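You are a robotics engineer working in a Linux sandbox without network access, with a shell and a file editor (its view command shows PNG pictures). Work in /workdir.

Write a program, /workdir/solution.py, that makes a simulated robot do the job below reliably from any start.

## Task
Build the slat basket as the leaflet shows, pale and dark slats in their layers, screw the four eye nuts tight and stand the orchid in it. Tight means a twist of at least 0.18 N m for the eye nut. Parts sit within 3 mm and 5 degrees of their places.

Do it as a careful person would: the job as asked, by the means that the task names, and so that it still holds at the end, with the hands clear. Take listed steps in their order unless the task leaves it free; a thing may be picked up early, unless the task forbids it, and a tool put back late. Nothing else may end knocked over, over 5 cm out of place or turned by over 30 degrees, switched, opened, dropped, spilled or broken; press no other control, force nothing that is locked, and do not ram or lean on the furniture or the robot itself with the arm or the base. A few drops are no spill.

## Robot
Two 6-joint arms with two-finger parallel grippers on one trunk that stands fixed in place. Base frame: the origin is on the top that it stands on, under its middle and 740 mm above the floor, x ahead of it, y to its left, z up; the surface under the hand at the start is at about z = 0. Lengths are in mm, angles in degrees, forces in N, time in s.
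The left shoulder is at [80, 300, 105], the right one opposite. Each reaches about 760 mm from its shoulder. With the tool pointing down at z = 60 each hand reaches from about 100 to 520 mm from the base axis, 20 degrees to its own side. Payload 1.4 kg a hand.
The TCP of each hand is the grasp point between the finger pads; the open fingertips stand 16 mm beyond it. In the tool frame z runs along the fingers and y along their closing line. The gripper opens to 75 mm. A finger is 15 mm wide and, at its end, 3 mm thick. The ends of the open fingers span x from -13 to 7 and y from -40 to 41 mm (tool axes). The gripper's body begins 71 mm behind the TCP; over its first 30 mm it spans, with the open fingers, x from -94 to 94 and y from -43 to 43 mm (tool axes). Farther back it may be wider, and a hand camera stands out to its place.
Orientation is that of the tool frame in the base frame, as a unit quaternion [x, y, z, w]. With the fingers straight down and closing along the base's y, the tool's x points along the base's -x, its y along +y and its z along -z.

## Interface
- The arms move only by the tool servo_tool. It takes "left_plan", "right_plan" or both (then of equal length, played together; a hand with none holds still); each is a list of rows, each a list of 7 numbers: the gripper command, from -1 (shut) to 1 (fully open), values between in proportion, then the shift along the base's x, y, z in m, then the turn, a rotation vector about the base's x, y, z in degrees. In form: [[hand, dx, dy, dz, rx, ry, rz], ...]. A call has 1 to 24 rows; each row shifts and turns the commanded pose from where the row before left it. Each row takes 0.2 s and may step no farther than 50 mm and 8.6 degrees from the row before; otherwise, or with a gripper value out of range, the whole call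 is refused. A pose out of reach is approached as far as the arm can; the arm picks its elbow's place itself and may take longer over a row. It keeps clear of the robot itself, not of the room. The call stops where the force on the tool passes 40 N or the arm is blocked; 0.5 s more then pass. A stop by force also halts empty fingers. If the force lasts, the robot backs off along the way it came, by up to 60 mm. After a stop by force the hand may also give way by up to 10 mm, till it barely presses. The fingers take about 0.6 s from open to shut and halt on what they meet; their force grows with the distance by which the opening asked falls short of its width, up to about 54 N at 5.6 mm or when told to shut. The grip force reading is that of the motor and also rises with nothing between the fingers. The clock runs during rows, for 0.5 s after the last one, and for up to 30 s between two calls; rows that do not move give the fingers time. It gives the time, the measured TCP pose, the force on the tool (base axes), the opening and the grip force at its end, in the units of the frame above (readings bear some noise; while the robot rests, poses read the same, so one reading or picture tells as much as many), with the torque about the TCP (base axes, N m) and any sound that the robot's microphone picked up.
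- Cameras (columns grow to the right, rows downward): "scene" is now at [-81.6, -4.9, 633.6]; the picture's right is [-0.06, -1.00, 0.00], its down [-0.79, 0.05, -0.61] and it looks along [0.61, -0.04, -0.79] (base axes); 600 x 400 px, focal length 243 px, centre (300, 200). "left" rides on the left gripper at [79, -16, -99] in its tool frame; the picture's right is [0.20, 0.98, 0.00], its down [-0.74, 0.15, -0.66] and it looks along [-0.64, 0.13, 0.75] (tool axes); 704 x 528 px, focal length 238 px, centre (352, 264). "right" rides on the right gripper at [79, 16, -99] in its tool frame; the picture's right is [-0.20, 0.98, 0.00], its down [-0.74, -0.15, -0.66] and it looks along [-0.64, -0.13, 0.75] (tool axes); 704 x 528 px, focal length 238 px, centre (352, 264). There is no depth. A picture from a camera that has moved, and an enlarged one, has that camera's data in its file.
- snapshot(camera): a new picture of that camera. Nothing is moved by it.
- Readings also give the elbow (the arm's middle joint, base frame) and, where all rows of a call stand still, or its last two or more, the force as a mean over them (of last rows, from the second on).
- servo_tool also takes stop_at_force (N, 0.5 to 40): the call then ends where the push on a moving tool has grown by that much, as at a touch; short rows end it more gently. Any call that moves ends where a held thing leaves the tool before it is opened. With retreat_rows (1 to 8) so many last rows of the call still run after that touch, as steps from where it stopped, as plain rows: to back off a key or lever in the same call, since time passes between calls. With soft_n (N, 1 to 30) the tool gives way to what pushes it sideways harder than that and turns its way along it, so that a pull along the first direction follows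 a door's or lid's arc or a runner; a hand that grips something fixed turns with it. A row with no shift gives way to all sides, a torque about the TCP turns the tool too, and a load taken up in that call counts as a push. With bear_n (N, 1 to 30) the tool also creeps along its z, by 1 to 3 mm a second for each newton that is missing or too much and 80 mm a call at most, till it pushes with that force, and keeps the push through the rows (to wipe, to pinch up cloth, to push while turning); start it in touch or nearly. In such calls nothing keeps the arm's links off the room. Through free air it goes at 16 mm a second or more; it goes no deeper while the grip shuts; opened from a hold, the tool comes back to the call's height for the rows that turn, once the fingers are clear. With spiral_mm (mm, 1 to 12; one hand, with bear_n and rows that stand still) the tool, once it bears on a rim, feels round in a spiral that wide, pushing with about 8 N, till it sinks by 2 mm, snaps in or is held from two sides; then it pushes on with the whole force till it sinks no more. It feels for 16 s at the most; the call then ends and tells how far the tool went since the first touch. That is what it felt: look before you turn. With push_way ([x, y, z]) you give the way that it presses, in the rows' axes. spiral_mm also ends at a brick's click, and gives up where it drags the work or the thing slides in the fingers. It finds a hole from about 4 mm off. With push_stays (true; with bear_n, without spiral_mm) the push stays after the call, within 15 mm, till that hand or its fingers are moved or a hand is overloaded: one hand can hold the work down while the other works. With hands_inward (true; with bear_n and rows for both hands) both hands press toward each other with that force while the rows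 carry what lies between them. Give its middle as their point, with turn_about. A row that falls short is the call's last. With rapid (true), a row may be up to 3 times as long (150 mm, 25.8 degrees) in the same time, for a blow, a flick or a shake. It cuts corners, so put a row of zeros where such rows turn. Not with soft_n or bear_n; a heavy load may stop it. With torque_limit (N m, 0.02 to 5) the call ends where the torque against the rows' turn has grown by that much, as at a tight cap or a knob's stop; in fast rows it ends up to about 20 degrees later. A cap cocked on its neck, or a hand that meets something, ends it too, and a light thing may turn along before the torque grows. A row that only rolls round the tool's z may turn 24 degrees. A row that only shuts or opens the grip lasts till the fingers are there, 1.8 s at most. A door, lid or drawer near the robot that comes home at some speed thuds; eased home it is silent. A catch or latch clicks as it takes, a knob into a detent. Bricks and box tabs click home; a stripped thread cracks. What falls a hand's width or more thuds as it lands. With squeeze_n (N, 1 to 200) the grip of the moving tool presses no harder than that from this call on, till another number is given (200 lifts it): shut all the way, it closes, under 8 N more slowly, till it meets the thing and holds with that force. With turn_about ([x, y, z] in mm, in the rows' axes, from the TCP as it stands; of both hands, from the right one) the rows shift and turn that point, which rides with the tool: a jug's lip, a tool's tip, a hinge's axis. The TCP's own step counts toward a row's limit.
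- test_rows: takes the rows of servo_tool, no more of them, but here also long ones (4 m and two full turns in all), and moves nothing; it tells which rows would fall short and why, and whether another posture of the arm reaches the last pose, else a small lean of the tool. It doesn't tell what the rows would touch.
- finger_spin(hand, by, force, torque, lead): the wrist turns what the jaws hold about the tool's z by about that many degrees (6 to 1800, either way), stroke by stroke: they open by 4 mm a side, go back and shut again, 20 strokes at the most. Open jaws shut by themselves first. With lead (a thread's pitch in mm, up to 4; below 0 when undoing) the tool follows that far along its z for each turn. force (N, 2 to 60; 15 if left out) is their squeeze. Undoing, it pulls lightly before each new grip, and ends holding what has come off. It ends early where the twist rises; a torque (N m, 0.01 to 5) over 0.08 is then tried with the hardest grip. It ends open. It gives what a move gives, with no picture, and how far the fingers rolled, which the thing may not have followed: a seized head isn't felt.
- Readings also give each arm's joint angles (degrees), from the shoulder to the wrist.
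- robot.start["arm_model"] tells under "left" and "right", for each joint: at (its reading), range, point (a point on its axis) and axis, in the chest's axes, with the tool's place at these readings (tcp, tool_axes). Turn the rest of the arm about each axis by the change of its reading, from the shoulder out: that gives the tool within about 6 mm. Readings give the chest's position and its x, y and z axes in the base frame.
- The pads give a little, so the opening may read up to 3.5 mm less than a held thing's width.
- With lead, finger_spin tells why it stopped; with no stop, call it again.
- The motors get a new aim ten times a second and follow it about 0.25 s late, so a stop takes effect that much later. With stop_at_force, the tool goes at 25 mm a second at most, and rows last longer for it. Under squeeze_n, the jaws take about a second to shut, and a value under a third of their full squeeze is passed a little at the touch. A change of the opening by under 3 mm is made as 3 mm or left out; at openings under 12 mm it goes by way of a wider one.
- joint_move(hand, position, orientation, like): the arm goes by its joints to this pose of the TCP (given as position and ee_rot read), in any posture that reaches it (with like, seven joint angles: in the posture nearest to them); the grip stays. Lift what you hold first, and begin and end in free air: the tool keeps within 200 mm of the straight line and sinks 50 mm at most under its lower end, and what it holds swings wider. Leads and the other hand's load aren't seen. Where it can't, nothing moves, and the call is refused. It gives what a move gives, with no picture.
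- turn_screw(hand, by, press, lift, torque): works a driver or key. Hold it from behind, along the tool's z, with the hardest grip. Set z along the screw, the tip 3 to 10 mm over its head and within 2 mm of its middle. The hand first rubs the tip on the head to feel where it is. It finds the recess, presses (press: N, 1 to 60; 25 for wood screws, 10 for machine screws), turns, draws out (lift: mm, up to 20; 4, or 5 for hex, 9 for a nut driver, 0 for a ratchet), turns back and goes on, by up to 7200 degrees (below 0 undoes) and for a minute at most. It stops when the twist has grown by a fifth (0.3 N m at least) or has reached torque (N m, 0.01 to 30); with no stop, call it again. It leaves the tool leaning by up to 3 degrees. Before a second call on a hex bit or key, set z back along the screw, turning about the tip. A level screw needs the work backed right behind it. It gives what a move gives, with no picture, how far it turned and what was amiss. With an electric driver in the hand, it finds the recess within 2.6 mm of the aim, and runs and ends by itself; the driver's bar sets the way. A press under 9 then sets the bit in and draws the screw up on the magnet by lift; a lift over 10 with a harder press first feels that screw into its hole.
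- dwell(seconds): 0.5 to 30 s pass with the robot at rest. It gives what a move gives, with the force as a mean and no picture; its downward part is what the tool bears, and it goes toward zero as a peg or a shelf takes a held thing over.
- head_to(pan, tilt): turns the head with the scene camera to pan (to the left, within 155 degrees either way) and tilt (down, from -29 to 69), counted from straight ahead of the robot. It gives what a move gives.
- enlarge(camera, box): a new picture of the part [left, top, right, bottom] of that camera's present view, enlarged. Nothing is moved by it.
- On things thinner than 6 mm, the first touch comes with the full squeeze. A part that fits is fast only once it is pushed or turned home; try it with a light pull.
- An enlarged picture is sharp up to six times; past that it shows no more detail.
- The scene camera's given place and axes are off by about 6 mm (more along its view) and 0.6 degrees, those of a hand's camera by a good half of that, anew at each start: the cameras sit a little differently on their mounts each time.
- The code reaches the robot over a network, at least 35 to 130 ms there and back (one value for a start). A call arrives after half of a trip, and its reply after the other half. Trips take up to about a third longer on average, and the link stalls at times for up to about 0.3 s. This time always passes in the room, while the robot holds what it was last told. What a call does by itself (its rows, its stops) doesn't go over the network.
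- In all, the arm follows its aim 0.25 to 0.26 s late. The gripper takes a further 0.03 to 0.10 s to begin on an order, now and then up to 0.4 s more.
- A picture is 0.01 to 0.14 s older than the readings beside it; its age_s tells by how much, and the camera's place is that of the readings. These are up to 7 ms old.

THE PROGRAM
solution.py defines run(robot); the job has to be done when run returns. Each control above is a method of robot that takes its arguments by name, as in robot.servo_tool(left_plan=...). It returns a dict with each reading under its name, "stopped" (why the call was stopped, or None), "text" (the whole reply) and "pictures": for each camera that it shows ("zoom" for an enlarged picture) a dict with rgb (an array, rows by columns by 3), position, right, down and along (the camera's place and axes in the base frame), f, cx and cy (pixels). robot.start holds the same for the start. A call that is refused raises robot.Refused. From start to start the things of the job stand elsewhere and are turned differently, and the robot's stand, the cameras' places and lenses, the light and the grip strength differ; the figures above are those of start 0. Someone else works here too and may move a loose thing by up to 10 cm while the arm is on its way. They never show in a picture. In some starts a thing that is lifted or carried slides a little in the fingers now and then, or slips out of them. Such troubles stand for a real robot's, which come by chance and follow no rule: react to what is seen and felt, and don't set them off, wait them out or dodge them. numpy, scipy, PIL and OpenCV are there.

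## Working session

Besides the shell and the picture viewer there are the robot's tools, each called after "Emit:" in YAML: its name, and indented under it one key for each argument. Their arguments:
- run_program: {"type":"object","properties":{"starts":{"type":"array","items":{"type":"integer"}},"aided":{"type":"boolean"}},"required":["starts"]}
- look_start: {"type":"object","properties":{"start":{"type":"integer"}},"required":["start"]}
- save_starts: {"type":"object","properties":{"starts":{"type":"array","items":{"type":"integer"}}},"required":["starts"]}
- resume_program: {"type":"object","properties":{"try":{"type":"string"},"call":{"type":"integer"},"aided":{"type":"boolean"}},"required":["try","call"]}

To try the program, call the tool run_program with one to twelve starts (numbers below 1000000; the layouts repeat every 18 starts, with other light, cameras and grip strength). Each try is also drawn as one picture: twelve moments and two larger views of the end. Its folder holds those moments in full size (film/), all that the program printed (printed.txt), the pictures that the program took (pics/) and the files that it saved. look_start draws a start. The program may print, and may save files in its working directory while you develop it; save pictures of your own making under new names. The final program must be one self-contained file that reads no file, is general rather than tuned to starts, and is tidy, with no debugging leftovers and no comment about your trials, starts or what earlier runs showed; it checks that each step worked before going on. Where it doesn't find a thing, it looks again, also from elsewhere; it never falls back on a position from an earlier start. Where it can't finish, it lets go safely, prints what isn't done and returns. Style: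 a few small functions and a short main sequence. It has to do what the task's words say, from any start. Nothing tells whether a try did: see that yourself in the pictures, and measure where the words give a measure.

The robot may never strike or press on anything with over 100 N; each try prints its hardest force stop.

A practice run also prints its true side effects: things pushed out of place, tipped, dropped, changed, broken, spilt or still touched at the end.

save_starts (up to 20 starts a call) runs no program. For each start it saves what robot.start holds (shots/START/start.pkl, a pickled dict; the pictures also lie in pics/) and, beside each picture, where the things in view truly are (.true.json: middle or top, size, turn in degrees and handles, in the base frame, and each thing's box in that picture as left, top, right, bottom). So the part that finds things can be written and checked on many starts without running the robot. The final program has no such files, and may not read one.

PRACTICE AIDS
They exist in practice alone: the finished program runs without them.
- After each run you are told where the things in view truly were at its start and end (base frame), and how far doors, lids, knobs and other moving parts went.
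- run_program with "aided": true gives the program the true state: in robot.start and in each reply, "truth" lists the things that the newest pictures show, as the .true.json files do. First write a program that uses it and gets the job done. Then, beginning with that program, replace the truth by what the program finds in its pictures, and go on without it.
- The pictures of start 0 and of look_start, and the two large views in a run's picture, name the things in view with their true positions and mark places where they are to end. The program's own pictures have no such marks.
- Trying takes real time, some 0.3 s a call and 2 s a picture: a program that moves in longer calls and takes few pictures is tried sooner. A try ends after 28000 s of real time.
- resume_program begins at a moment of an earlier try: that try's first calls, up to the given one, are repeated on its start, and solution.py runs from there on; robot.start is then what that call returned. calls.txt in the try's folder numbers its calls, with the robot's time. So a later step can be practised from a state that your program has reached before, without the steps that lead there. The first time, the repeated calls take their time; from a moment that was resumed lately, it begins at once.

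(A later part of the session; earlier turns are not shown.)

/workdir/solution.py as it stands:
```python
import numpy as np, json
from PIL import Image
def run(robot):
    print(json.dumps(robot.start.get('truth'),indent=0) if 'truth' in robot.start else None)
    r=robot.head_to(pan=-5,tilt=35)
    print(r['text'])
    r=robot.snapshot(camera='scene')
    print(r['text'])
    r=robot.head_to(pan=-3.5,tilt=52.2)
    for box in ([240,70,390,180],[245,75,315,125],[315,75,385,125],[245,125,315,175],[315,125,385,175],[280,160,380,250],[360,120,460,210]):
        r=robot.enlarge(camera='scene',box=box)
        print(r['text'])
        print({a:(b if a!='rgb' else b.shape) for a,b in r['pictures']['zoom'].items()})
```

View /tmp/m0.png

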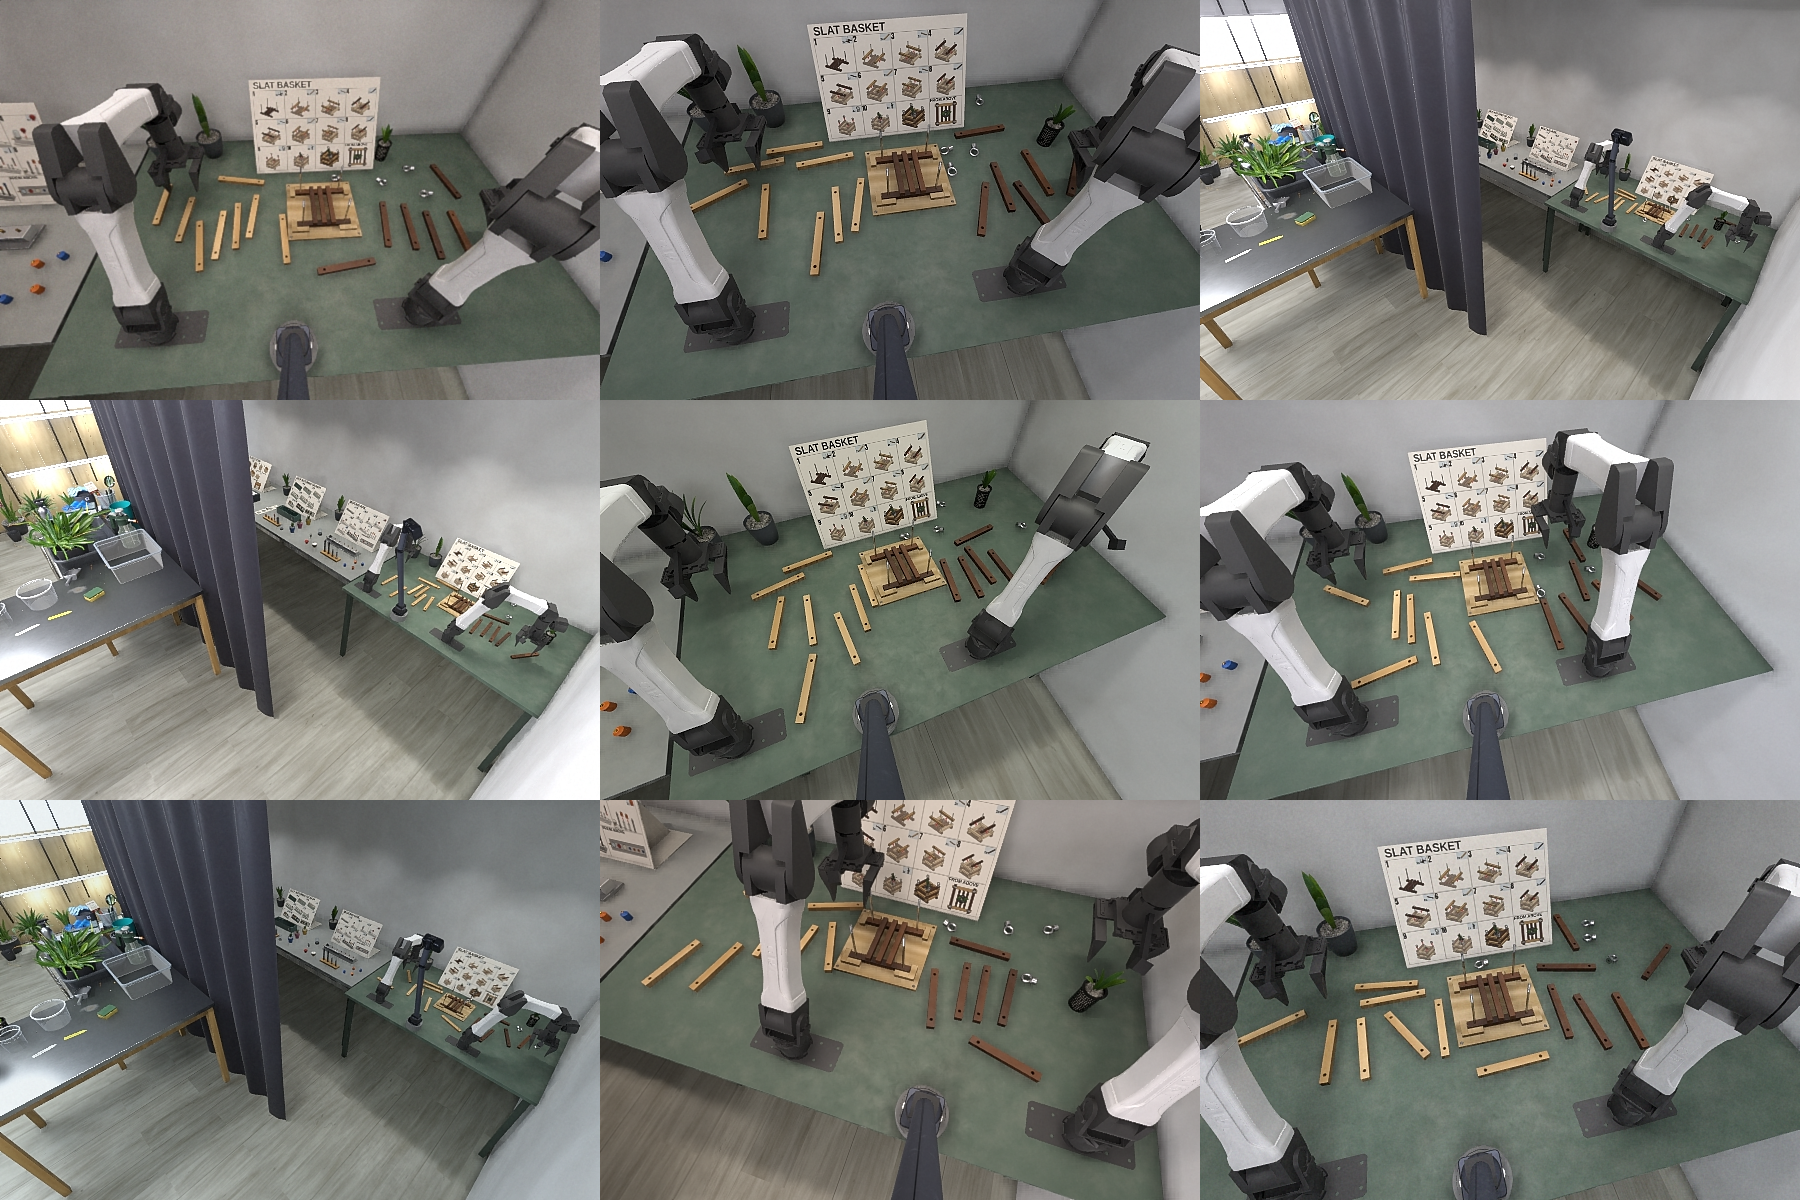

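View /tmp/m1.png

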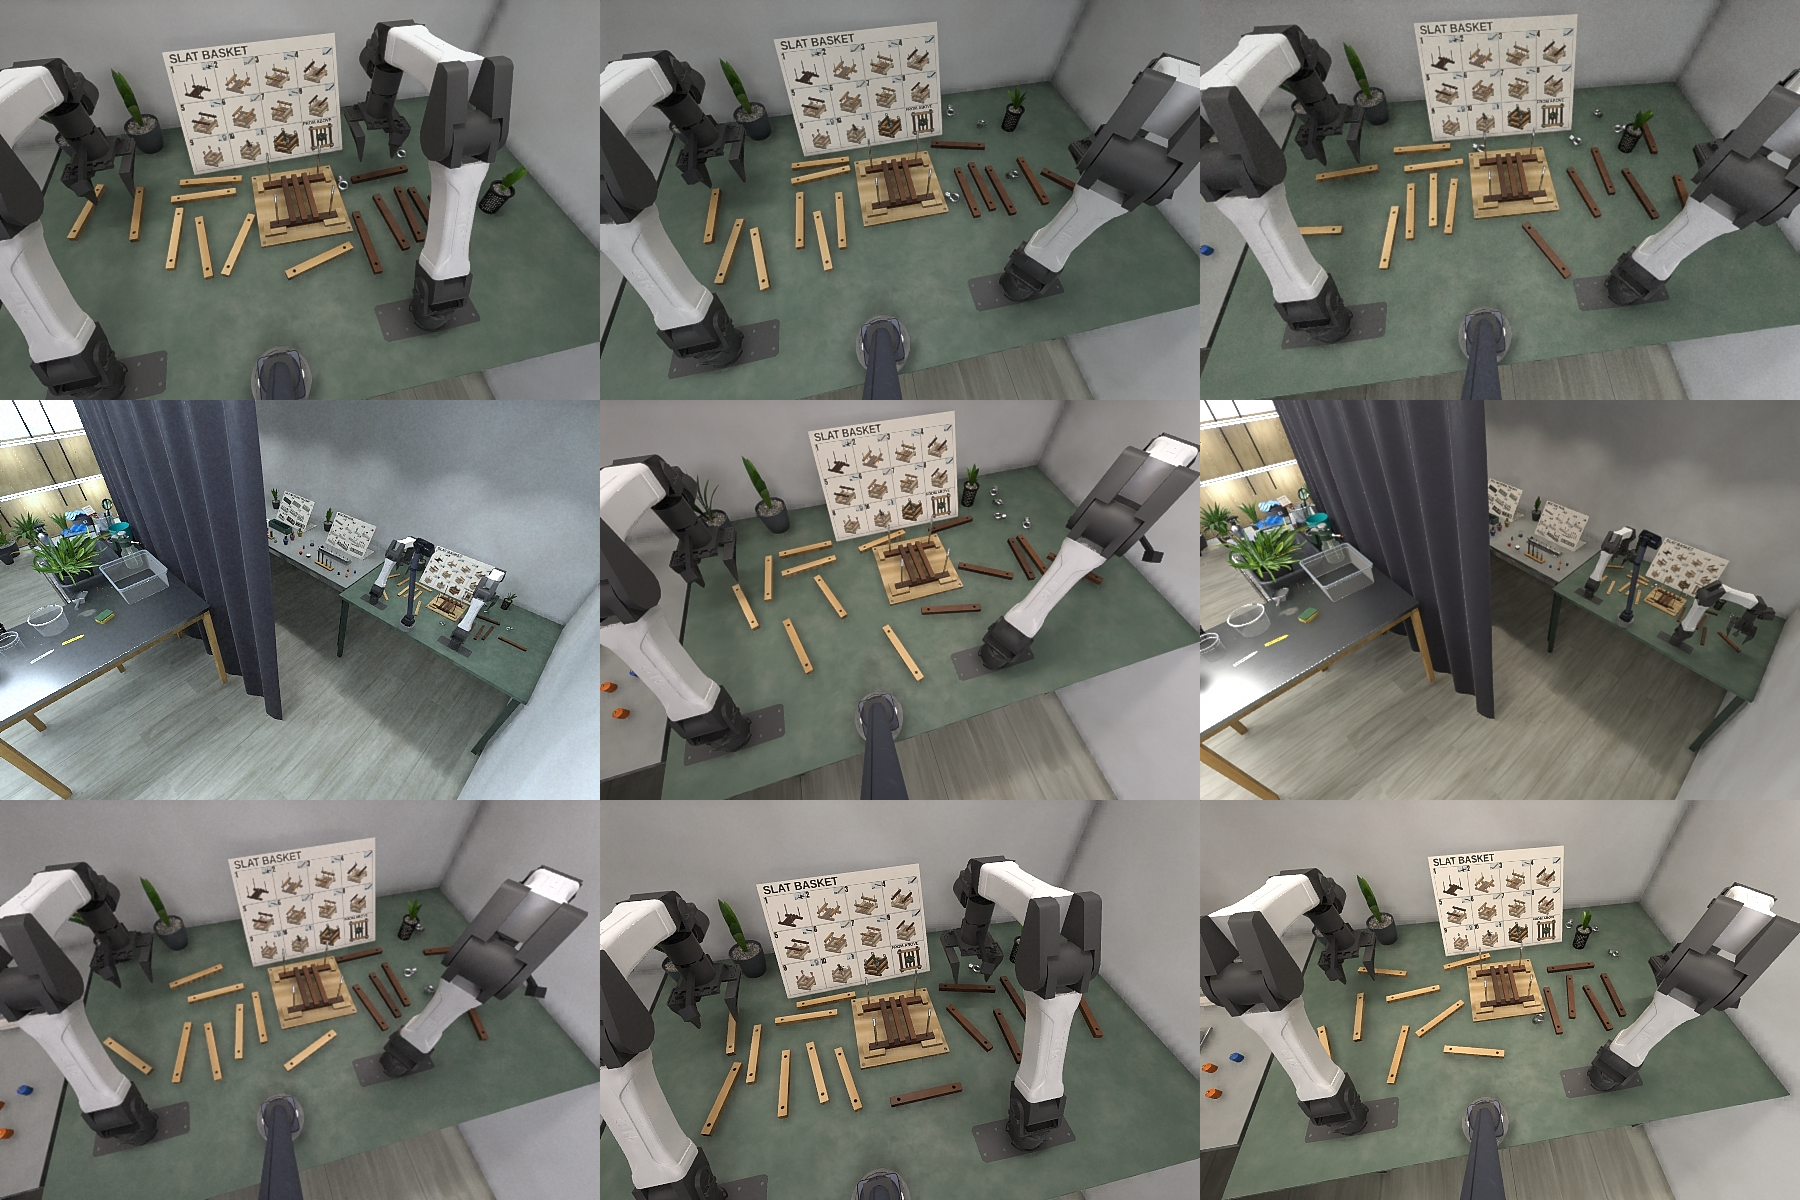

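```bash
cd /workdir; python3 -c "
import pickle,json,numpy as np
for s in range(18):
    d=pickle.load(open(f'shots/{s}/start.pkl','rb'))
    p=d['pictures']['scene']
    print(s,p['position'],p['along'],p['f'],p['rgb'].shape,d['pictures']['left']['f'],d['pictures']['right']['f'],d.get('head pan, tilt'),d['left_position'],d['right_position'],d['chest position'])
for s in range(18):
    T={}
    for c in ('scene','left','right'):
        for t in json.load(open(f'shots/{s}/pics/000_{c}.true.json'))['things']:
            T[(t['name'],tuple(t['centre']))]=t
    print(s,' '.join('%s(%d,%d,%d)'%(t['name'][0],t['centre'][0],t['centre'][1],t['yaw']) for k,t in T.items() if 'slat'==t['name'][-4:]))
"
```

```text
0 [-81.6  -4.9 633.6] [ 0.6116 -0.0379 -0.7902] 242.7 (400, 600, 3) 238.4 238.4 [-3.5, 52.2] [397.9, 296.6, 110.2] [179.7, -532.2, 118.1] [0.1, 0.1, 105.0]
1 [-88.1 -11.3 626.8] [ 0.5331 -0.0841 -0.8419] 280.4 (400, 600, 3) 238.4 238.4 [-9.0, 57.3] [397.9, 296.5, 103.1] [212.8, -514.7, 117.6] [0.1, 0.0, 105.1]
2 [-1634.4  -618.1  1284.5] [ 0.5959  0.5759 -0.5597] 310.5 (400, 600, 3) 238.4 238.4 None [398.2, 296.9, 123.2] [186.8, -618.8, 127.3] [0.0, 0.2, 105.0]
3 [-1428.   -725.1  1399.6] [ 0.4912  0.5869 -0.6437] 324.7 (400, 600, 3) 238.4 238.4 None [397.7, 296.2, 109.8] [187.3, -629.7, 117.1] [0.1, 0.1, 104.9]
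4 [-93.1 -26.3 625.9] [ 0.4927 -0.1933 -0.8485] 252.1 (400, 600, 3) 238.4 238.4 [-21.4, 58.0] [397.4, 297.0, 110.6] [187.5, -628.9, 118.0] [0.1, -0.2, 105.1]
5 [-87.5 -15.6 628.3] [ 0.5438 -0.1176 -0.8309] 239.6 (400, 600, 3) 238.4 238.4 [-12.2, 56.2] [397.0, 296.8, 110.5] [397.4, -297.3, 118.9] [-0.1, -0.1, 104.9]
6 [-1534.4  -503.9  1435.5] [ 0.5446  0.5419 -0.6401] 309.7 (400, 600, 3) 238.4 238.4 None [398.6, 296.7, 109.7] [197.0, -625.8, 117.3] [-0.0, 0.1, 105.0]
7 [-94.1  19.6 622.7] [ 0.4696  0.1397 -0.8718] 296.0 (400, 600, 3) 238.4 238.4 [16.6, 60.7] [399.2, 296.5, 123.6] [399.3, -297.5, 121.7] [0.0, -0.0, 104.9]
8 [-83.8 -17.1 633.1] [ 0.5934 -0.1329 -0.7939] 309.0 (400, 600, 3) 238.4 238.4 [-12.6, 52.5] [397.6, 296.4, 122.7] [197.3, -521.7, 124.6] [0.0, -0.0, 105.1]
9 [-83.1 -15.5 633.6] [ 0.6005 -0.1209 -0.7905] 308.4 (400, 600, 3) 238.4 238.4 [-11.4, 52.2] [397.6, 296.4, 109.8] [397.4, -296.3, 117.9] [0.0, -0.0, 104.9]
10 [-85.7 -14.8 630.2] [ 0.5661 -0.1129 -0.8165] 290.6 (400, 600, 3) 238.4 238.4 [-11.3, 54.7] [396.4, 296.8, 110.2] [194.4, -526.5, 118.0] [-0.2, 0.1, 105.1]
11 [-86.7  -8.8 625.7] [ 0.5387 -0.0646 -0.84  ] 293.6 (400, 600, 3) 238.4 238.4 [-6.8, 57.1] [397.6, 296.6, 122.6] [198.7, -525.2, 122.5] [-0.0, 0.0, 105.2]
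12 [-1509.3  -505.8  1455.5] [ 0.5376  0.5367 -0.6503] 306.4 (400, 600, 3) 238.4 238.4 None [397.2, 296.9, 110.3] [396.8, -297.0, 118.9] [0.1, 0.1, 105.1]
13 [-91.6 -20.1 625.2] [ 0.5002 -0.1466 -0.8534] 267.7 (400, 600, 3) 238.4 238.4 [-16.3, 58.6] [397.6, 297.3, 109.4] [187.9, -629.5, 117.3] [0.0, 0.1, 105.1]
14 [-1559.6  -399.8  1471.3] [ 0.5351  0.5162 -0.6687] 315.6 (400, 600, 3) 238.4 238.4 None [396.6, 297.0, 115.5] [184.1, -532.0, 122.8] [-0.1, 0.1, 105.2]
15 [-88.8 -17.8 627.5] [ 0.5311 -0.1326 -0.8369] 260.2 (400, 600, 3) 238.4 238.4 [-14.0, 56.8] [397.6, 296.2, 105.3] [159.5, -542.0, 123.3] [-0.2, -0.1, 105.1]
16 [-80.4 -16.1 637.3] [ 0.636  -0.129  -0.7608] 301.8 (400, 600, 3) 238.4 238.4 [-11.5, 49.5] [397.6, 296.9, 111.8] [395.0, -296.8, 120.2] [-0.0, -0.3, 105.1]
17 [-85.8 -11.  628.5] [ 0.5582 -0.0827 -0.8256] 252.5 (400, 600, 3) 238.4 238.4 [-8.4, 55.6] [396.1, 296.7, 109.0] [184.8, -529.3, 116.9] [0.0, 0.2, 104.9]
0 p(278,14,4) p(362,109,-6) p(331,155,2) p(302,203,179) d(182,-151,-82) d(311,-293,-9) d(298,-364,-5) d(266,-424,-5) p(270,254,10) p(363,314,-3) p(426,399,1) p(511,158,-101) d(262,-506,178) d(472,-551,10)
1 p(531,204,-87) p(310,37,-10) p(218,139,-5) p(290,91,1) d(249,-279,-22) d(517,-356,94) d(308,-351,-2) d(235,-408,-168) p(327,272,2) p(480,312,-83) p(470,117,-84) p(389,398,-63) d(339,-464,3) d(316,-566,144)
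2 p(311,-17,0) p(282,68,2) p(307,105,0) p(307,359,40) d(266,-298,-9) d(310,-368,3) d(348,-418,3) d(343,-468,1) p(267,193,-13) p(239,261,-3) p(421,97,-92) p(473,99,-98) d(295,-511,-3) d(594,-549,93)
3 p(244,-59,13) p(228,3,-179) p(316,40,0) p(308,83,-4) d(283,-359,5) d(309,-413,4) d(307,-464,7) d(303,-514,-3) p(193,145,-5) p(256,265,176) p(438,64,94) p(519,-30,-91) d(270,-646,-32) d(437,-404,103)
4 p(287,-42,0) p(208,16,5) p(444,165,101) p(299,98,-3) d(282,-328,-9) d(271,-394,-5) d(301,-444,2) d(260,-506,1) p(323,184,-16) p(118,137,-21) p(353,-87,-1) p(508,66,-83) d(206,-655,-64) d(424,-494,100)
5 p(171,-27,-164) p(225,110,6) p(300,164,1) p(323,205,-1) d(198,-226,0) d(207,-304,13) d(328,-363,-4) d(278,-539,-154) p(155,230,102) p(420,355,56) p(435,85,85) p(499,170,96) d(234,-428,16) d(477,-405,2)
6 p(191,-164,70) p(258,35,-165) p(318,120,18) p(327,199,6) d(296,-275,-3) d(323,-317,0) d(247,-371,-7) d(321,-469,-155) p(465,303,-145) p(256,386,-101) p(447,101,-84) p(494,127,-88) d(360,-557,-7) d(449,-361,-88)
7 p(333,337,-161) p(303,410,-5) p(306,465,-2) p(323,505,-1) d(264,43,-170) d(305,-22,3) d(311,-67,1) d(320,-128,177) p(188,582,-13) p(164,695,-16) p(492,601,137) p(471,380,-71) d(164,-139,74) d(443,-38,-94)
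8 p(202,-106,92) p(333,34,0) p(331,116,-148) p(319,212,-175) d(587,-371,-178) d(270,-317,6) d(316,-253,-3) d(411,-573,-53) p(328,286,-2) p(420,427,111) p(446,143,-89) p(491,159,-98) d(253,-406,-1) d(447,-319,-104)
9 p(212,-118,105) p(289,51,-26) p(298,130,7) p(335,193,-5) d(239,-234,0) d(280,-308,5) d(293,-360,-3) d(284,-400,2) p(425,287,-179) p(455,408,167) p(444,127,-91) p(491,108,-96) d(253,-443,3) d(427,-336,-86)
10 p(302,56,-1) p(254,103,7) p(323,155,-1) p(237,246,13) d(322,-278,1) d(333,-322,1) d(310,-366,2) d(285,-556,38) p(379,370,1) p(271,314,-10) p(453,97,-84) p(498,96,-92) d(323,-465,0) d(490,-307,-105)
11 p(315,57,-8) p(339,102,0) p(312,159,1) p(245,204,-5) d(171,-156,28) d(318,-287,12) d(382,-360,-180) d(297,-433,9) p(451,333,-84) p(281,399,-94) p(449,101,-87) p(517,134,-90) d(258,-541,171) d(505,-538,174)
12 p(337,155,170) p(323,105,1) p(410,374,155) p(323,205,-1) d(250,-250,16) d(266,-315,3) d(283,-367,2) d(315,-409,-2) p(425,264,-8) p(192,298,49) p(465,135,-93) p(215,34,18) d(327,-550,92) d(440,-357,-80)
13 p(505,-135,103) p(132,-89,16) p(344,56,19) p(375,279,19) d(211,-251,-103) d(304,-397,58) d(240,-656,-146) d(318,-523,-6) p(222,155,16) p(457,216,-2) p(466,98,97) p(536,101,-88) d(323,-565,0) d(514,-374,-84)
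14 p(276,43,18) p(327,112,-2) p(322,160,-4) p(241,231,-166) d(320,-239,7) d(236,-295,10) d(336,-357,-1) d(225,-409,12) p(479,349,-54) p(259,323,-2) p(451,135,-92) p(507,142,79) d(281,-533,-120) d(460,-332,-76)
15 p(273,5,0) p(243,63,-8) p(203,136,-174) p(144,-108,114) d(230,-304,11) d(371,-636,-97) d(287,-410,1) d(259,-362,6) p(220,211,-11) p(240,346,-135) p(379,114,-86) p(456,167,104) d(140,-575,168) d(420,-345,-88)
16 p(254,35,11) p(284,102,10) p(273,174,-1) p(453,310,-175) d(331,-283,-159) d(178,-129,91) d(287,-372,-3) d(399,-446,0) p(266,302,-16) p(366,247,179) p(449,123,-91) p(497,69,-87) d(312,-609,-12) d(461,-327,-105)
17 p(502,277,74) p(178,9,-104) p(296,93,-55) p(242,396,21) d(275,-234,-2) d(315,-303,-15) d(264,-368,6) d(301,-433,-1) p(205,205,-10) p(340,326,4) p(396,173,-82) p(505,-1,102) d(217,-558,99) d(428,-340,-90)
```

Emit:
look_start:
  start: 2

```text
time: 0.0
left_position: [398.2, 296.9, 123.2]
left_ee_rot: [-0.001, 1.0, -0.003, -0.01]
left_contact_force: [0.3, -0.6, -0.3]
left_ft_torque: [-0.02, -0.01, -0.02]
left_width: 75.0
left_grasp_force: 0.1
left_joint angles: [0.3, 25.9, 0.0, 73.3, 81.9, 89.7, 0.4]
left_elbow: [195.1, 299.0, 342.0]
right_position: [186.8, -618.8, 127.3]
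right_ee_rot: [0.004, 1.0, -0.01, -0.004]
right_contact_force: [-0.4, -0.2, 0.4]
right_ft_torque: [-0.02, 0.02, -0.02]
right_width: 75.0
right_grasp_force: 0.1
right_joint angles: [-61.4, 19.2, 0.0, 81.6, 78.4, 90.9, -61.0]
right_elbow: [110.9, -394.0, 354.1]
chest position: [0.0, 0.2, 105.0]
chest axes: [[1.0, 0.0, 0.0], [0.0, 1.0, 0.0], [0.0, 0.0, 1.0]]
pictures: runs/004_start2/pics/000_scene.png, runs/004_start2/pics/000_right.png, runs/004_start2/pics/000_left.png
```

```bash
mkdir -p /workdir/dev && cd /workdir/dev; cat > kin.py <<'E'
import numpy as np
from scipy.spatial.transform import Rotation as Rot

SIDE = {"left": 1.0, "right": -1.0}
UPPER, FORE, WRIST, HAND, CRANK = 264.0, 252.3, 74.0, 166.3, 44.0
FORE_BEND = np.radians(13.76)
LOW = np.radians([-148.0, -88.0, 2.0, -88.0, 2.0, -118.0])
HIGH = np.radians([173.0, 118.0, 175.0, 88.0, 178.0, 118.0])


def rx(a):
    c, s = np.cos(a), np.sin(a)
    return np.array([[1, 0, 0], [0, c, -s], [0, s, c]])


def ry(a):
    c, s = np.cos(a), np.sin(a)
    return np.array([[c, 0, s], [0, 1, 0], [-s, 0, c]])


def rz(a):
    c, s = np.cos(a), np.sin(a)
    return np.array([[c, -s, 0], [s, c, 0], [0, 0, 1]])


def pose(R=np.eye(3), p=(0, 0, 0)):
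    T = np.eye(4)
    T[:3, :3], T[:3, 3] = R, p
    return T


def inv(T):
    return pose(T[:3, :3].T, -T[:3, :3].T @ T[:3, 3])


def chain(hand, q):
    """Shoulder, elbow, wrist and tool pose at the six joint angles q."""
    s = SIDE[hand]
    R = rz(-s * q[0])
    shoulder = np.array([60.0, 300.0 * s, 105.0]) + 20.0 * R[:, 0]
    elbow = shoulder + UPPER * (R @ ry(q[1]))[:, 2]
    wrist = elbow + FORE * (R @ ry(q[1] + q[2] - FORE_BEND))[:, 2]
    R = R @ ry(q[1] + q[2] + q[3])
    centre = wrist + WRIST * R[:, 2]
    R = R @ rx(-s * (q[4] - np.pi / 2)) @ rz(-s * q[5])
    return shoulder, elbow, wrist, pose(R, centre + R @ [CRANK, 0, HAND])


def fk(hand, q):
    return chain(hand, q)[3]


def ik(hand, T):
    """Joint angles (elbow up) for a tool pose, or None beyond the links' length."""
    s = SIDE[hand]
    centre = T[:3, 3] - T[:3, :3] @ [CRANK, 0, HAND] - [60.0, 300.0 * s, 105.0]
    azimuth = np.arctan2(centre[1], centre[0])
    R = rz(-azimuth) @ T[:3, :3]
    pitch = np.arctan2(R[0, 2], R[2, 2]) % (2 * np.pi)
    lean = -np.arcsin(np.clip(R[1, 2], -1, 1))
    roll = np.arctan2(R[1, 0], R[1, 1])
    r = np.hypot(centre[0], centre[1]) - 20.0 - WRIST * np.sin(pitch)
    z = centre[2] - WRIST * np.cos(pitch)
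    c = (r * r + z * z - UPPER ** 2 - FORE ** 2) / (2 * UPPER * FORE)
    if abs(c) > 1:
        return None
    bend = np.arccos(c)
    lift = np.arctan2(r, z) - np.arctan2(FORE * np.sin(bend), UPPER + FORE * c)
    elbow = bend + FORE_BEND
    return np.array([-s * azimuth, lift, elbow, pitch - lift - elbow, np.pi / 2 - s * lean, -s * roll])


def margin(hand, T):
    """Degrees left to the nearest joint limit or to the stretched elbow; negative out of reach."""
    q = ik(hand, T)
    if q is None:
        return -90.0
    return np.degrees(min((q - LOW).min(), (HIGH - q).min(), q[2] - FORE_BEND - 0.3))
E
cat > t.py <<'E'
from kin import *
import pickle
np.set_printoptions(precision=2,suppress=True,linewidth=200)
for s in (0,2,7):
    d=pickle.load(open(f'../shots/{s}/start.pkl','rb'))
    for h in SIDE:
        m=d['arm_model'][h]
        q=np.radians(np.delete(m['at'],2))
        T=fk(h,q)
        print(h,T[:3,3]-[0,0,105],m['tcp'],np.abs(T[:3,:3].T-np.array(m['tool_axes'])).max(),np.degrees(ik(h,T)-q))
# reach with tilt
for z in (20,60,110,150,170):
  for yaw in (0,45,90,110):
    out=[]
    for tilt in (0,10,20,30,40,-10,-20,-30):
        R=rz(np.radians(yaw))@ry(np.radians(180-tilt))
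        rs=[r for r in range(100,800,5) if margin('right',pose(R,[60+r,-300,z]))>1]
        out.append('%3d-%3d'%(min(rs),max(rs)) if rs else '   -   ')
    print(z,yaw,out)
E
python3 t.py
```

```text
left [398.03 296.43   4.96] [398.0, 296.4, 5.0] 0.00010725232355656214 [ 0. -0.  0. -0.  0.  0.]
right [ 179.51 -532.18   13.03] [179.5, -532.1, 13.1] 3.6350672336616166e-05 [ 0. -0.  0. -0.  0.  0.]
left [398.36 296.89  18.1 ] [398.3, 296.9, 18.1] 0.00012274811441344833 [-0. -0.  0. -0.  0. -0.]
right [ 186.85 -618.9    22.31] [186.8, -618.8, 22.3] 0.00014711668023368978 [ 0. -0.  0. -0.  0.  0.]
left [399.27 296.54  18.55] [399.2, 296.5, 18.6] 0.0001720840769056861 [ 0. -0.  0. -0.  0.  0.]
right [ 399.46 -297.57   16.57] [399.4, -297.6, 16.6] 9.456011947858722e-05 [-0.  0. -0. -0.  0. -0.]
20 0 ['100-460', '100-500', '100-545', '100-590', '105-630', '100-410', '100-350', '100-285']
20 45 ['100-470', '100-500', '100-530', '100-560', '100-595', '100-435', '100-390', '100-340']
20 90 ['100-500', '100-500', '100-500', '105-495', '190-485', '100-500', '100-495', '100-490']
20 110 ['100-515', '100-500', '145-475', '   -   ', '   -   ', '100-530', '100-540', '100-550']
60 0 ['100-440', '100-485', '100-530', '100-575', '100-620', '100-375', '100-310', '100-235']
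60 45 ['100-450', '100-485', '100-515', '100-550', '100-580', '100-405', '100-355', '100-295']
60 90 ['100-480', '100-480', '100-480', '105-470', '190-455', '100-480', '100-475', '100-470']
60 110 ['100-495', '100-475', '145-440', '   -   ', '   -   ', '100-515', '100-530', '100-540']
110 0 ['100-395', '100-460', '100-505', '100-550', '100-600', '100-315', '100-205', '   -   ']
110 45 ['100-410', '100-455', '100-490', '100-525', '110-560', '100-350', '100-270', '   -   ']
110 90 ['100-440', '100-435', '115-430', '145-415', '190-390', '100-435', '100-430', '105-420']
110 110 ['100-455', '115-420', '150-370', '   -   ', '   -   ', '100-480', '105-500', '110-520']
150 0 ['115-335', '100-425', '100-480', '100-530', '100-580', '   -   ', '   -   ', '   -   ']
150 45 ['120-345', '100-415', '100-465', '110-500', '125-535', '200-220', '   -   ', '   -   ']
150 90 ['150-375', '160-370', '185-360', '245-315', '   -   ', '155-375', '175-365', '205-345']
150 110 ['165-390', '205-330', '   -   ', '   -   ', '   -   ', '155-430', '160-460', '165-485']
170 0 ['170-275', '110-400', '100-465', '100-515', '100-565', '   -   ', '   -   ', '   -   ']
170 45 ['180-290', '130-385', '115-445', '120-485', '135-525', '   -   ', '   -   ', '   -   ']
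170 90 ['210-315', '225-305', '   -   ', '   -   ', '   -   ', '220-315', '   -   ', '   -   ']
170 110 ['225-335', '   -   ', '   -   ', '   -   ', '   -   ', '195-395', '190-430', '195-465']
```

```bash
cd /workdir/dev; cat > rec.py <<'E'
import pickle, time as _time
np.set_printoptions(precision=2, suppress=True, linewidth=200)
class Rec:
    """development recorder"""
    def __init__(self, robot):
        self._r = robot; self.start = robot.start; self.Refused = robot.Refused; self.n = 0
        self.f = open('log.pkl', 'wb'); self._put('start', {}, robot.start)
    def _put(self, name, kw, r):
        d = {k: v for k, v in r.items() if k != 'pictures'}
        d['pictures'] = {c: {k: v for k, v in p.items() if k != 'rgb'} for c, p in r.get('pictures', {}).items()}
        pickle.dump((self.n, name, kw, d), self.f); self.f.flush()
    def note(self, name, **kw):
        pickle.dump((self.n, 'note:' + name, kw, {}), self.f); self.f.flush()
    def __getattr__(self, name):
        fn = getattr(self._r, name)
        def call(**kw):
            self.n += 1
            r = fn(**kw); self._put(name, kw, r); return r
        return call
E
cat > e1.py <<'E'
def read(r,h):
    return pose(Rot.from_quat(r[h+'_ee_rot']).as_matrix(), r[h+'_position'])
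def rows_between(A,B,g,step=40,turn=7):
    d=B[:3,3]-A[:3,3]; w=Rot.from_matrix(B[:3,:3]@A[:3,:3].T).as_rotvec(degrees=True)
    n=max(1,int(np.ceil(max(np.linalg.norm(d)/step,np.linalg.norm(w)/turn))))
    return [[g,*map(float,d/n/1000),*map(float,w/n)]]*n
def err(A,B):
    return B[:3,3]-A[:3,3], Rot.from_matrix(B[:3,:3]@A[:3,:3].T).as_rotvec(degrees=True)
def tool(p,yaw,tilt): return pose(rz(np.radians(yaw))@ry(np.radians(180-tilt)),p)
def run(robot):
    robot=Rec(robot); h='right'
    cmd=read(robot.start,h)
    def go(T,g=1,**kw):
        nonlocal cmd
        rows=rows_between(cmd,T,g)
        for i in range(0,len(rows),24):
            r=robot.servo_tool(**{h+'_plan':rows[i:i+24]},**kw)
        cmd=T
        q=np.delete(r[h+'_joint angles'],2)
        print(robot.n,'t',r['time'],'err',*err(T,read(r,h)),'dq',q-np.degrees(ik(h,T)),'F',r[h+'_contact_force'],r[h+'_ft_torque'],r['stopped'],list(r['pictures']))
        return r
    r=go(cmd);print(r['text']);go(cmd);go(cmd)
    go(tool([200,-500,200],0,20))
    for T in (tool([330,-150,200],30,25),tool([360,-125,190],0,20),tool([370,-125,190],80,15),tool([340,-170,180],-30,15)):
        print('margin',margin(h,T))
        go(T);go(T)
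        robot.snapshot(camera=h)
        for box in ([176,60,352,192],[352,60,528,192],[176,192,352,324],[352,192,528,324]):
            robot.enlarge(camera=h,box=box)
    T=tool([360,-125,190],0,20);go(T)
    for ax in range(3):
        for d in (1,1,1,1,1,1,-1,-1,-1,-1,-1,-1,-1,-1):
            T=T.copy();T[ax,3]+=d;r=go(T);print('    ',r[h+'_position'])
E
cat kin.py rec.py e1.py > ../solution.py
```

```text
(no output)
```

Emit:
run_program:
  starts: [0]
  aided: true

```text
start 0: the program ran to its end; ended at 59 s after 75 calls; force stops 0; side effects: none; picture: runs/005_start0/film.png
truly, at the start (base frame, mm): pale slat middle [278.0, 14.0, 7.0], turned 4.0 degrees; pale slat middle [362.0, 109.0, 7.0], turned -6.0 degrees; pale slat middle [331.0, 155.0, 7.0], turned 2.0 degrees; pale slat middle [302.0, 203.0, 7.0], turned 179.0 degrees; dark slat middle [182.0, -151.0, 7.0], turned -82.0 degrees; dark slat middle [311.0, -293.0, 7.0], turned -9.0 degrees; dark slat middle [298.0, -364.0, 7.0], turned -5.0 degrees; dark slat middle [266.0, -424.0, 7.0], turned -5.0 degrees; pale slat middle [270.0, 254.0, 7.0], turned 10.0 degrees; pale slat middle [363.0, 314.0, 7.0], turned -3.0 degrees; pale slat middle [426.0, 399.0, 7.0], turned 1.0 degrees; pale slat middle [511.0, 158.0, 7.0], turned -101.0 degrees; dark slat middle [262.0, -506.0, 7.0], turned 178.0 degrees; dark slat middle [472.0, -551.0, 7.0], turned 10.0 degrees; basket orchid middle [612.0, -359.0, 72.0], turned -1.0 degrees; eye nut middle [539.0, -442.0, 7.0], turned 162.0 degrees
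truly, at the end (base frame, mm): pale slat middle [278.0, 14.0, 7.0], turned 4.0 degrees; pale slat middle [362.0, 109.0, 7.0], turned -6.0 degrees; pale slat middle [331.0, 155.0, 7.0], turned 2.0 degrees; pale slat middle [302.0, 203.0, 7.0], turned 179.0 degrees; dark slat middle [182.0, -151.0, 7.0], turned -82.0 degrees; dark slat middle [311.0, -293.0, 7.0], turned -9.0 degrees; dark slat middle [298.0, -364.0, 7.0], turned -5.0 degrees; dark slat middle [266.0, -424.0, 7.0], turned -5.0 degrees; pale slat middle [270.0, 254.0, 7.0], turned 10.0 degrees; pale slat middle [363.0, 314.0, 7.0], turned -3.0 degrees; pale slat middle [426.0, 399.0, 7.0], turned 1.0 degrees; pale slat middle [511.0, 158.0, 7.0], turned -101.0 degrees; dark slat middle [262.0, -506.0, 7.0], turned 178.0 degrees; dark slat middle [472.0, -551.0, 7.0], turned 10.0 degrees; basket orchid middle [612.0, -359.0, 72.0], turned -1.0 degrees; eye nut middle [539.0, -442.0, 7.0], turned 162.0 degrees
 189.5]
61 t 46.7 err [ 0.   1.  -0.8] [-0.23  0.42 -0.04] dq [ 0.11  0.45 -0.5   0.49  0.01  0.08] F [1.0, 1.7, 1.4] [-0.01, 0.04, -0.01] None []
     [358.0, -126.0, 189.2]
62 t 47.5 err [ 0.1  0.8 -1.8] [-0.23  0.42 -0.04] dq [ 0.11  0.49 -0.19  0.24  0.01  0.08] F [0.1, 0.6, 0.3] [-0.04, -0.03, -0.02] None []
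     [358.1, -126.2, 189.2]
63 t 48.3 err [-0.1  1.2 -2.7] [-0.25  0.42  0.07] dq [0.21 0.42 0.03 0.1  0.01 0.08] F [-3.8, -1.4, -4.5] [0.02, -0.03, 0.01] None []
     [357.9, -125.8, 189.3]
64 t 49.2 err [ 0.5  0.3 -2.9] [-0.25  0.3   0.07] dq [ 0.01  0.35  0.24 -0.15  0.01  0.08] F [-0.2, 0.6, -0.7] [0.01, -0.02, 0.0] None []
     [358.5, -126.7, 190.1]
65 t 50.0 err [ 0.5  0.6 -1.2] [-0.11  0.19 -0.02] dq [ 0.01  0.28 -0.04 -0.    0.01  0.08] F [0.0, 0.2, -1.5] [-0.03, -0.02, -0.03] None []
     [358.5, -126.4, 192.8]
66 t 50.9 err [-0.2  0.5 -2.4] [-0.25  0.3   0.07] dq [ 0.11  0.22  0.28 -0.15  0.01  0.08] F [-0.7, 0.4, 0.0] [-0.01, -0.04, 0.0] None []
     [357.8, -126.5, 192.6]
67 t 51.8 err [ 0.1  0.  -0.8] [-0.11  0.08 -0.02] dq [ 0.01  0.15  0.1  -0.1   0.01 -0.02] F [-1.3, -0.5, -1.0] [0.0, -0.02, -0.03] None []
     [358.1, -127.0, 195.2]
68 t 52.6 err [0.1 0.1 0.2] [-0.11  0.08 -0.02] dq [ 0.01  0.22 -0.22  0.15  0.01 -0.02] F [0.1, 0.6, 0.2] [-0.02, -0.01, -0.02] None []
     [358.1, -126.9, 195.2]
69 t 53.5 err [0.2 0.2 0.8] [-0.11  0.08 -0.02] dq [ 0.01  0.28 -0.44  0.3   0.01 -0.02] F [0.0, 0.4, 1.0] [-0.02, 0.0, -0.05] None []
     [358.2, -126.8, 194.8]
70 t 54.4 err [ 0.  -0.2  0. ] [-0.23  0.3  -0.04] dq [ 0.01  0.25 -0.46  0.45  0.01 -0.02] F [2.0, 0.6, 2.8] [-0.04, 0.06, -0.07] None []
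     [358.0, -127.2, 193.0]
71 t 55.2 err [-1.5 -0.3 -1.1] [-0.23  0.42 -0.04] dq [ 0.11  0.22 -0.07  0.4   0.01  0.08] F [1.1, 0.6, 0.9] [-0.04, 0.01, 0.01] None []
     [356.5, -127.3, 190.9]
72 t 56.1 err [-1.4 -0.7 -0.7] [-0.23  0.42 -0.04] dq [ 0.01  0.09  0.01  0.34  0.01 -0.02] F [3.9, 2.8, 3.4] [-0.04, 0.07, 0.0] None []
     [356.6, -127.7, 190.3]
73 t 57.0 err [-1.6 -0.3  0.1] [-0.23  0.42 -0.04] dq [ 0.11  0.25 -0.3   0.59  0.01  0.08] F [0.0, 0.6, 0.7] [0.0, 0.04, 0.03] None []
     [356.4, -127.3, 190.1]
74 t 57.8 err [-0.6  0.1 -0.6] [-0.25  0.3   0.07] dq [ 0.11  0.21 -0.11  0.34  0.01  0.08] F [1.1, 1.2, 1.2] [0.0, 0.02, -0.07] None []
     [357.4, -126.9, 188.4]
75 t 58.6 err [-0.5 -0.2 -0.1] [-0.25  0.3   0.07] dq [ 0.01  0.28 -0.32  0.39  0.01 -0.02] F [0.5, 0.9, 0.7] [-0.05, 0.04, -0.01] None []
     [357.5, -127.2, 187.9]
```

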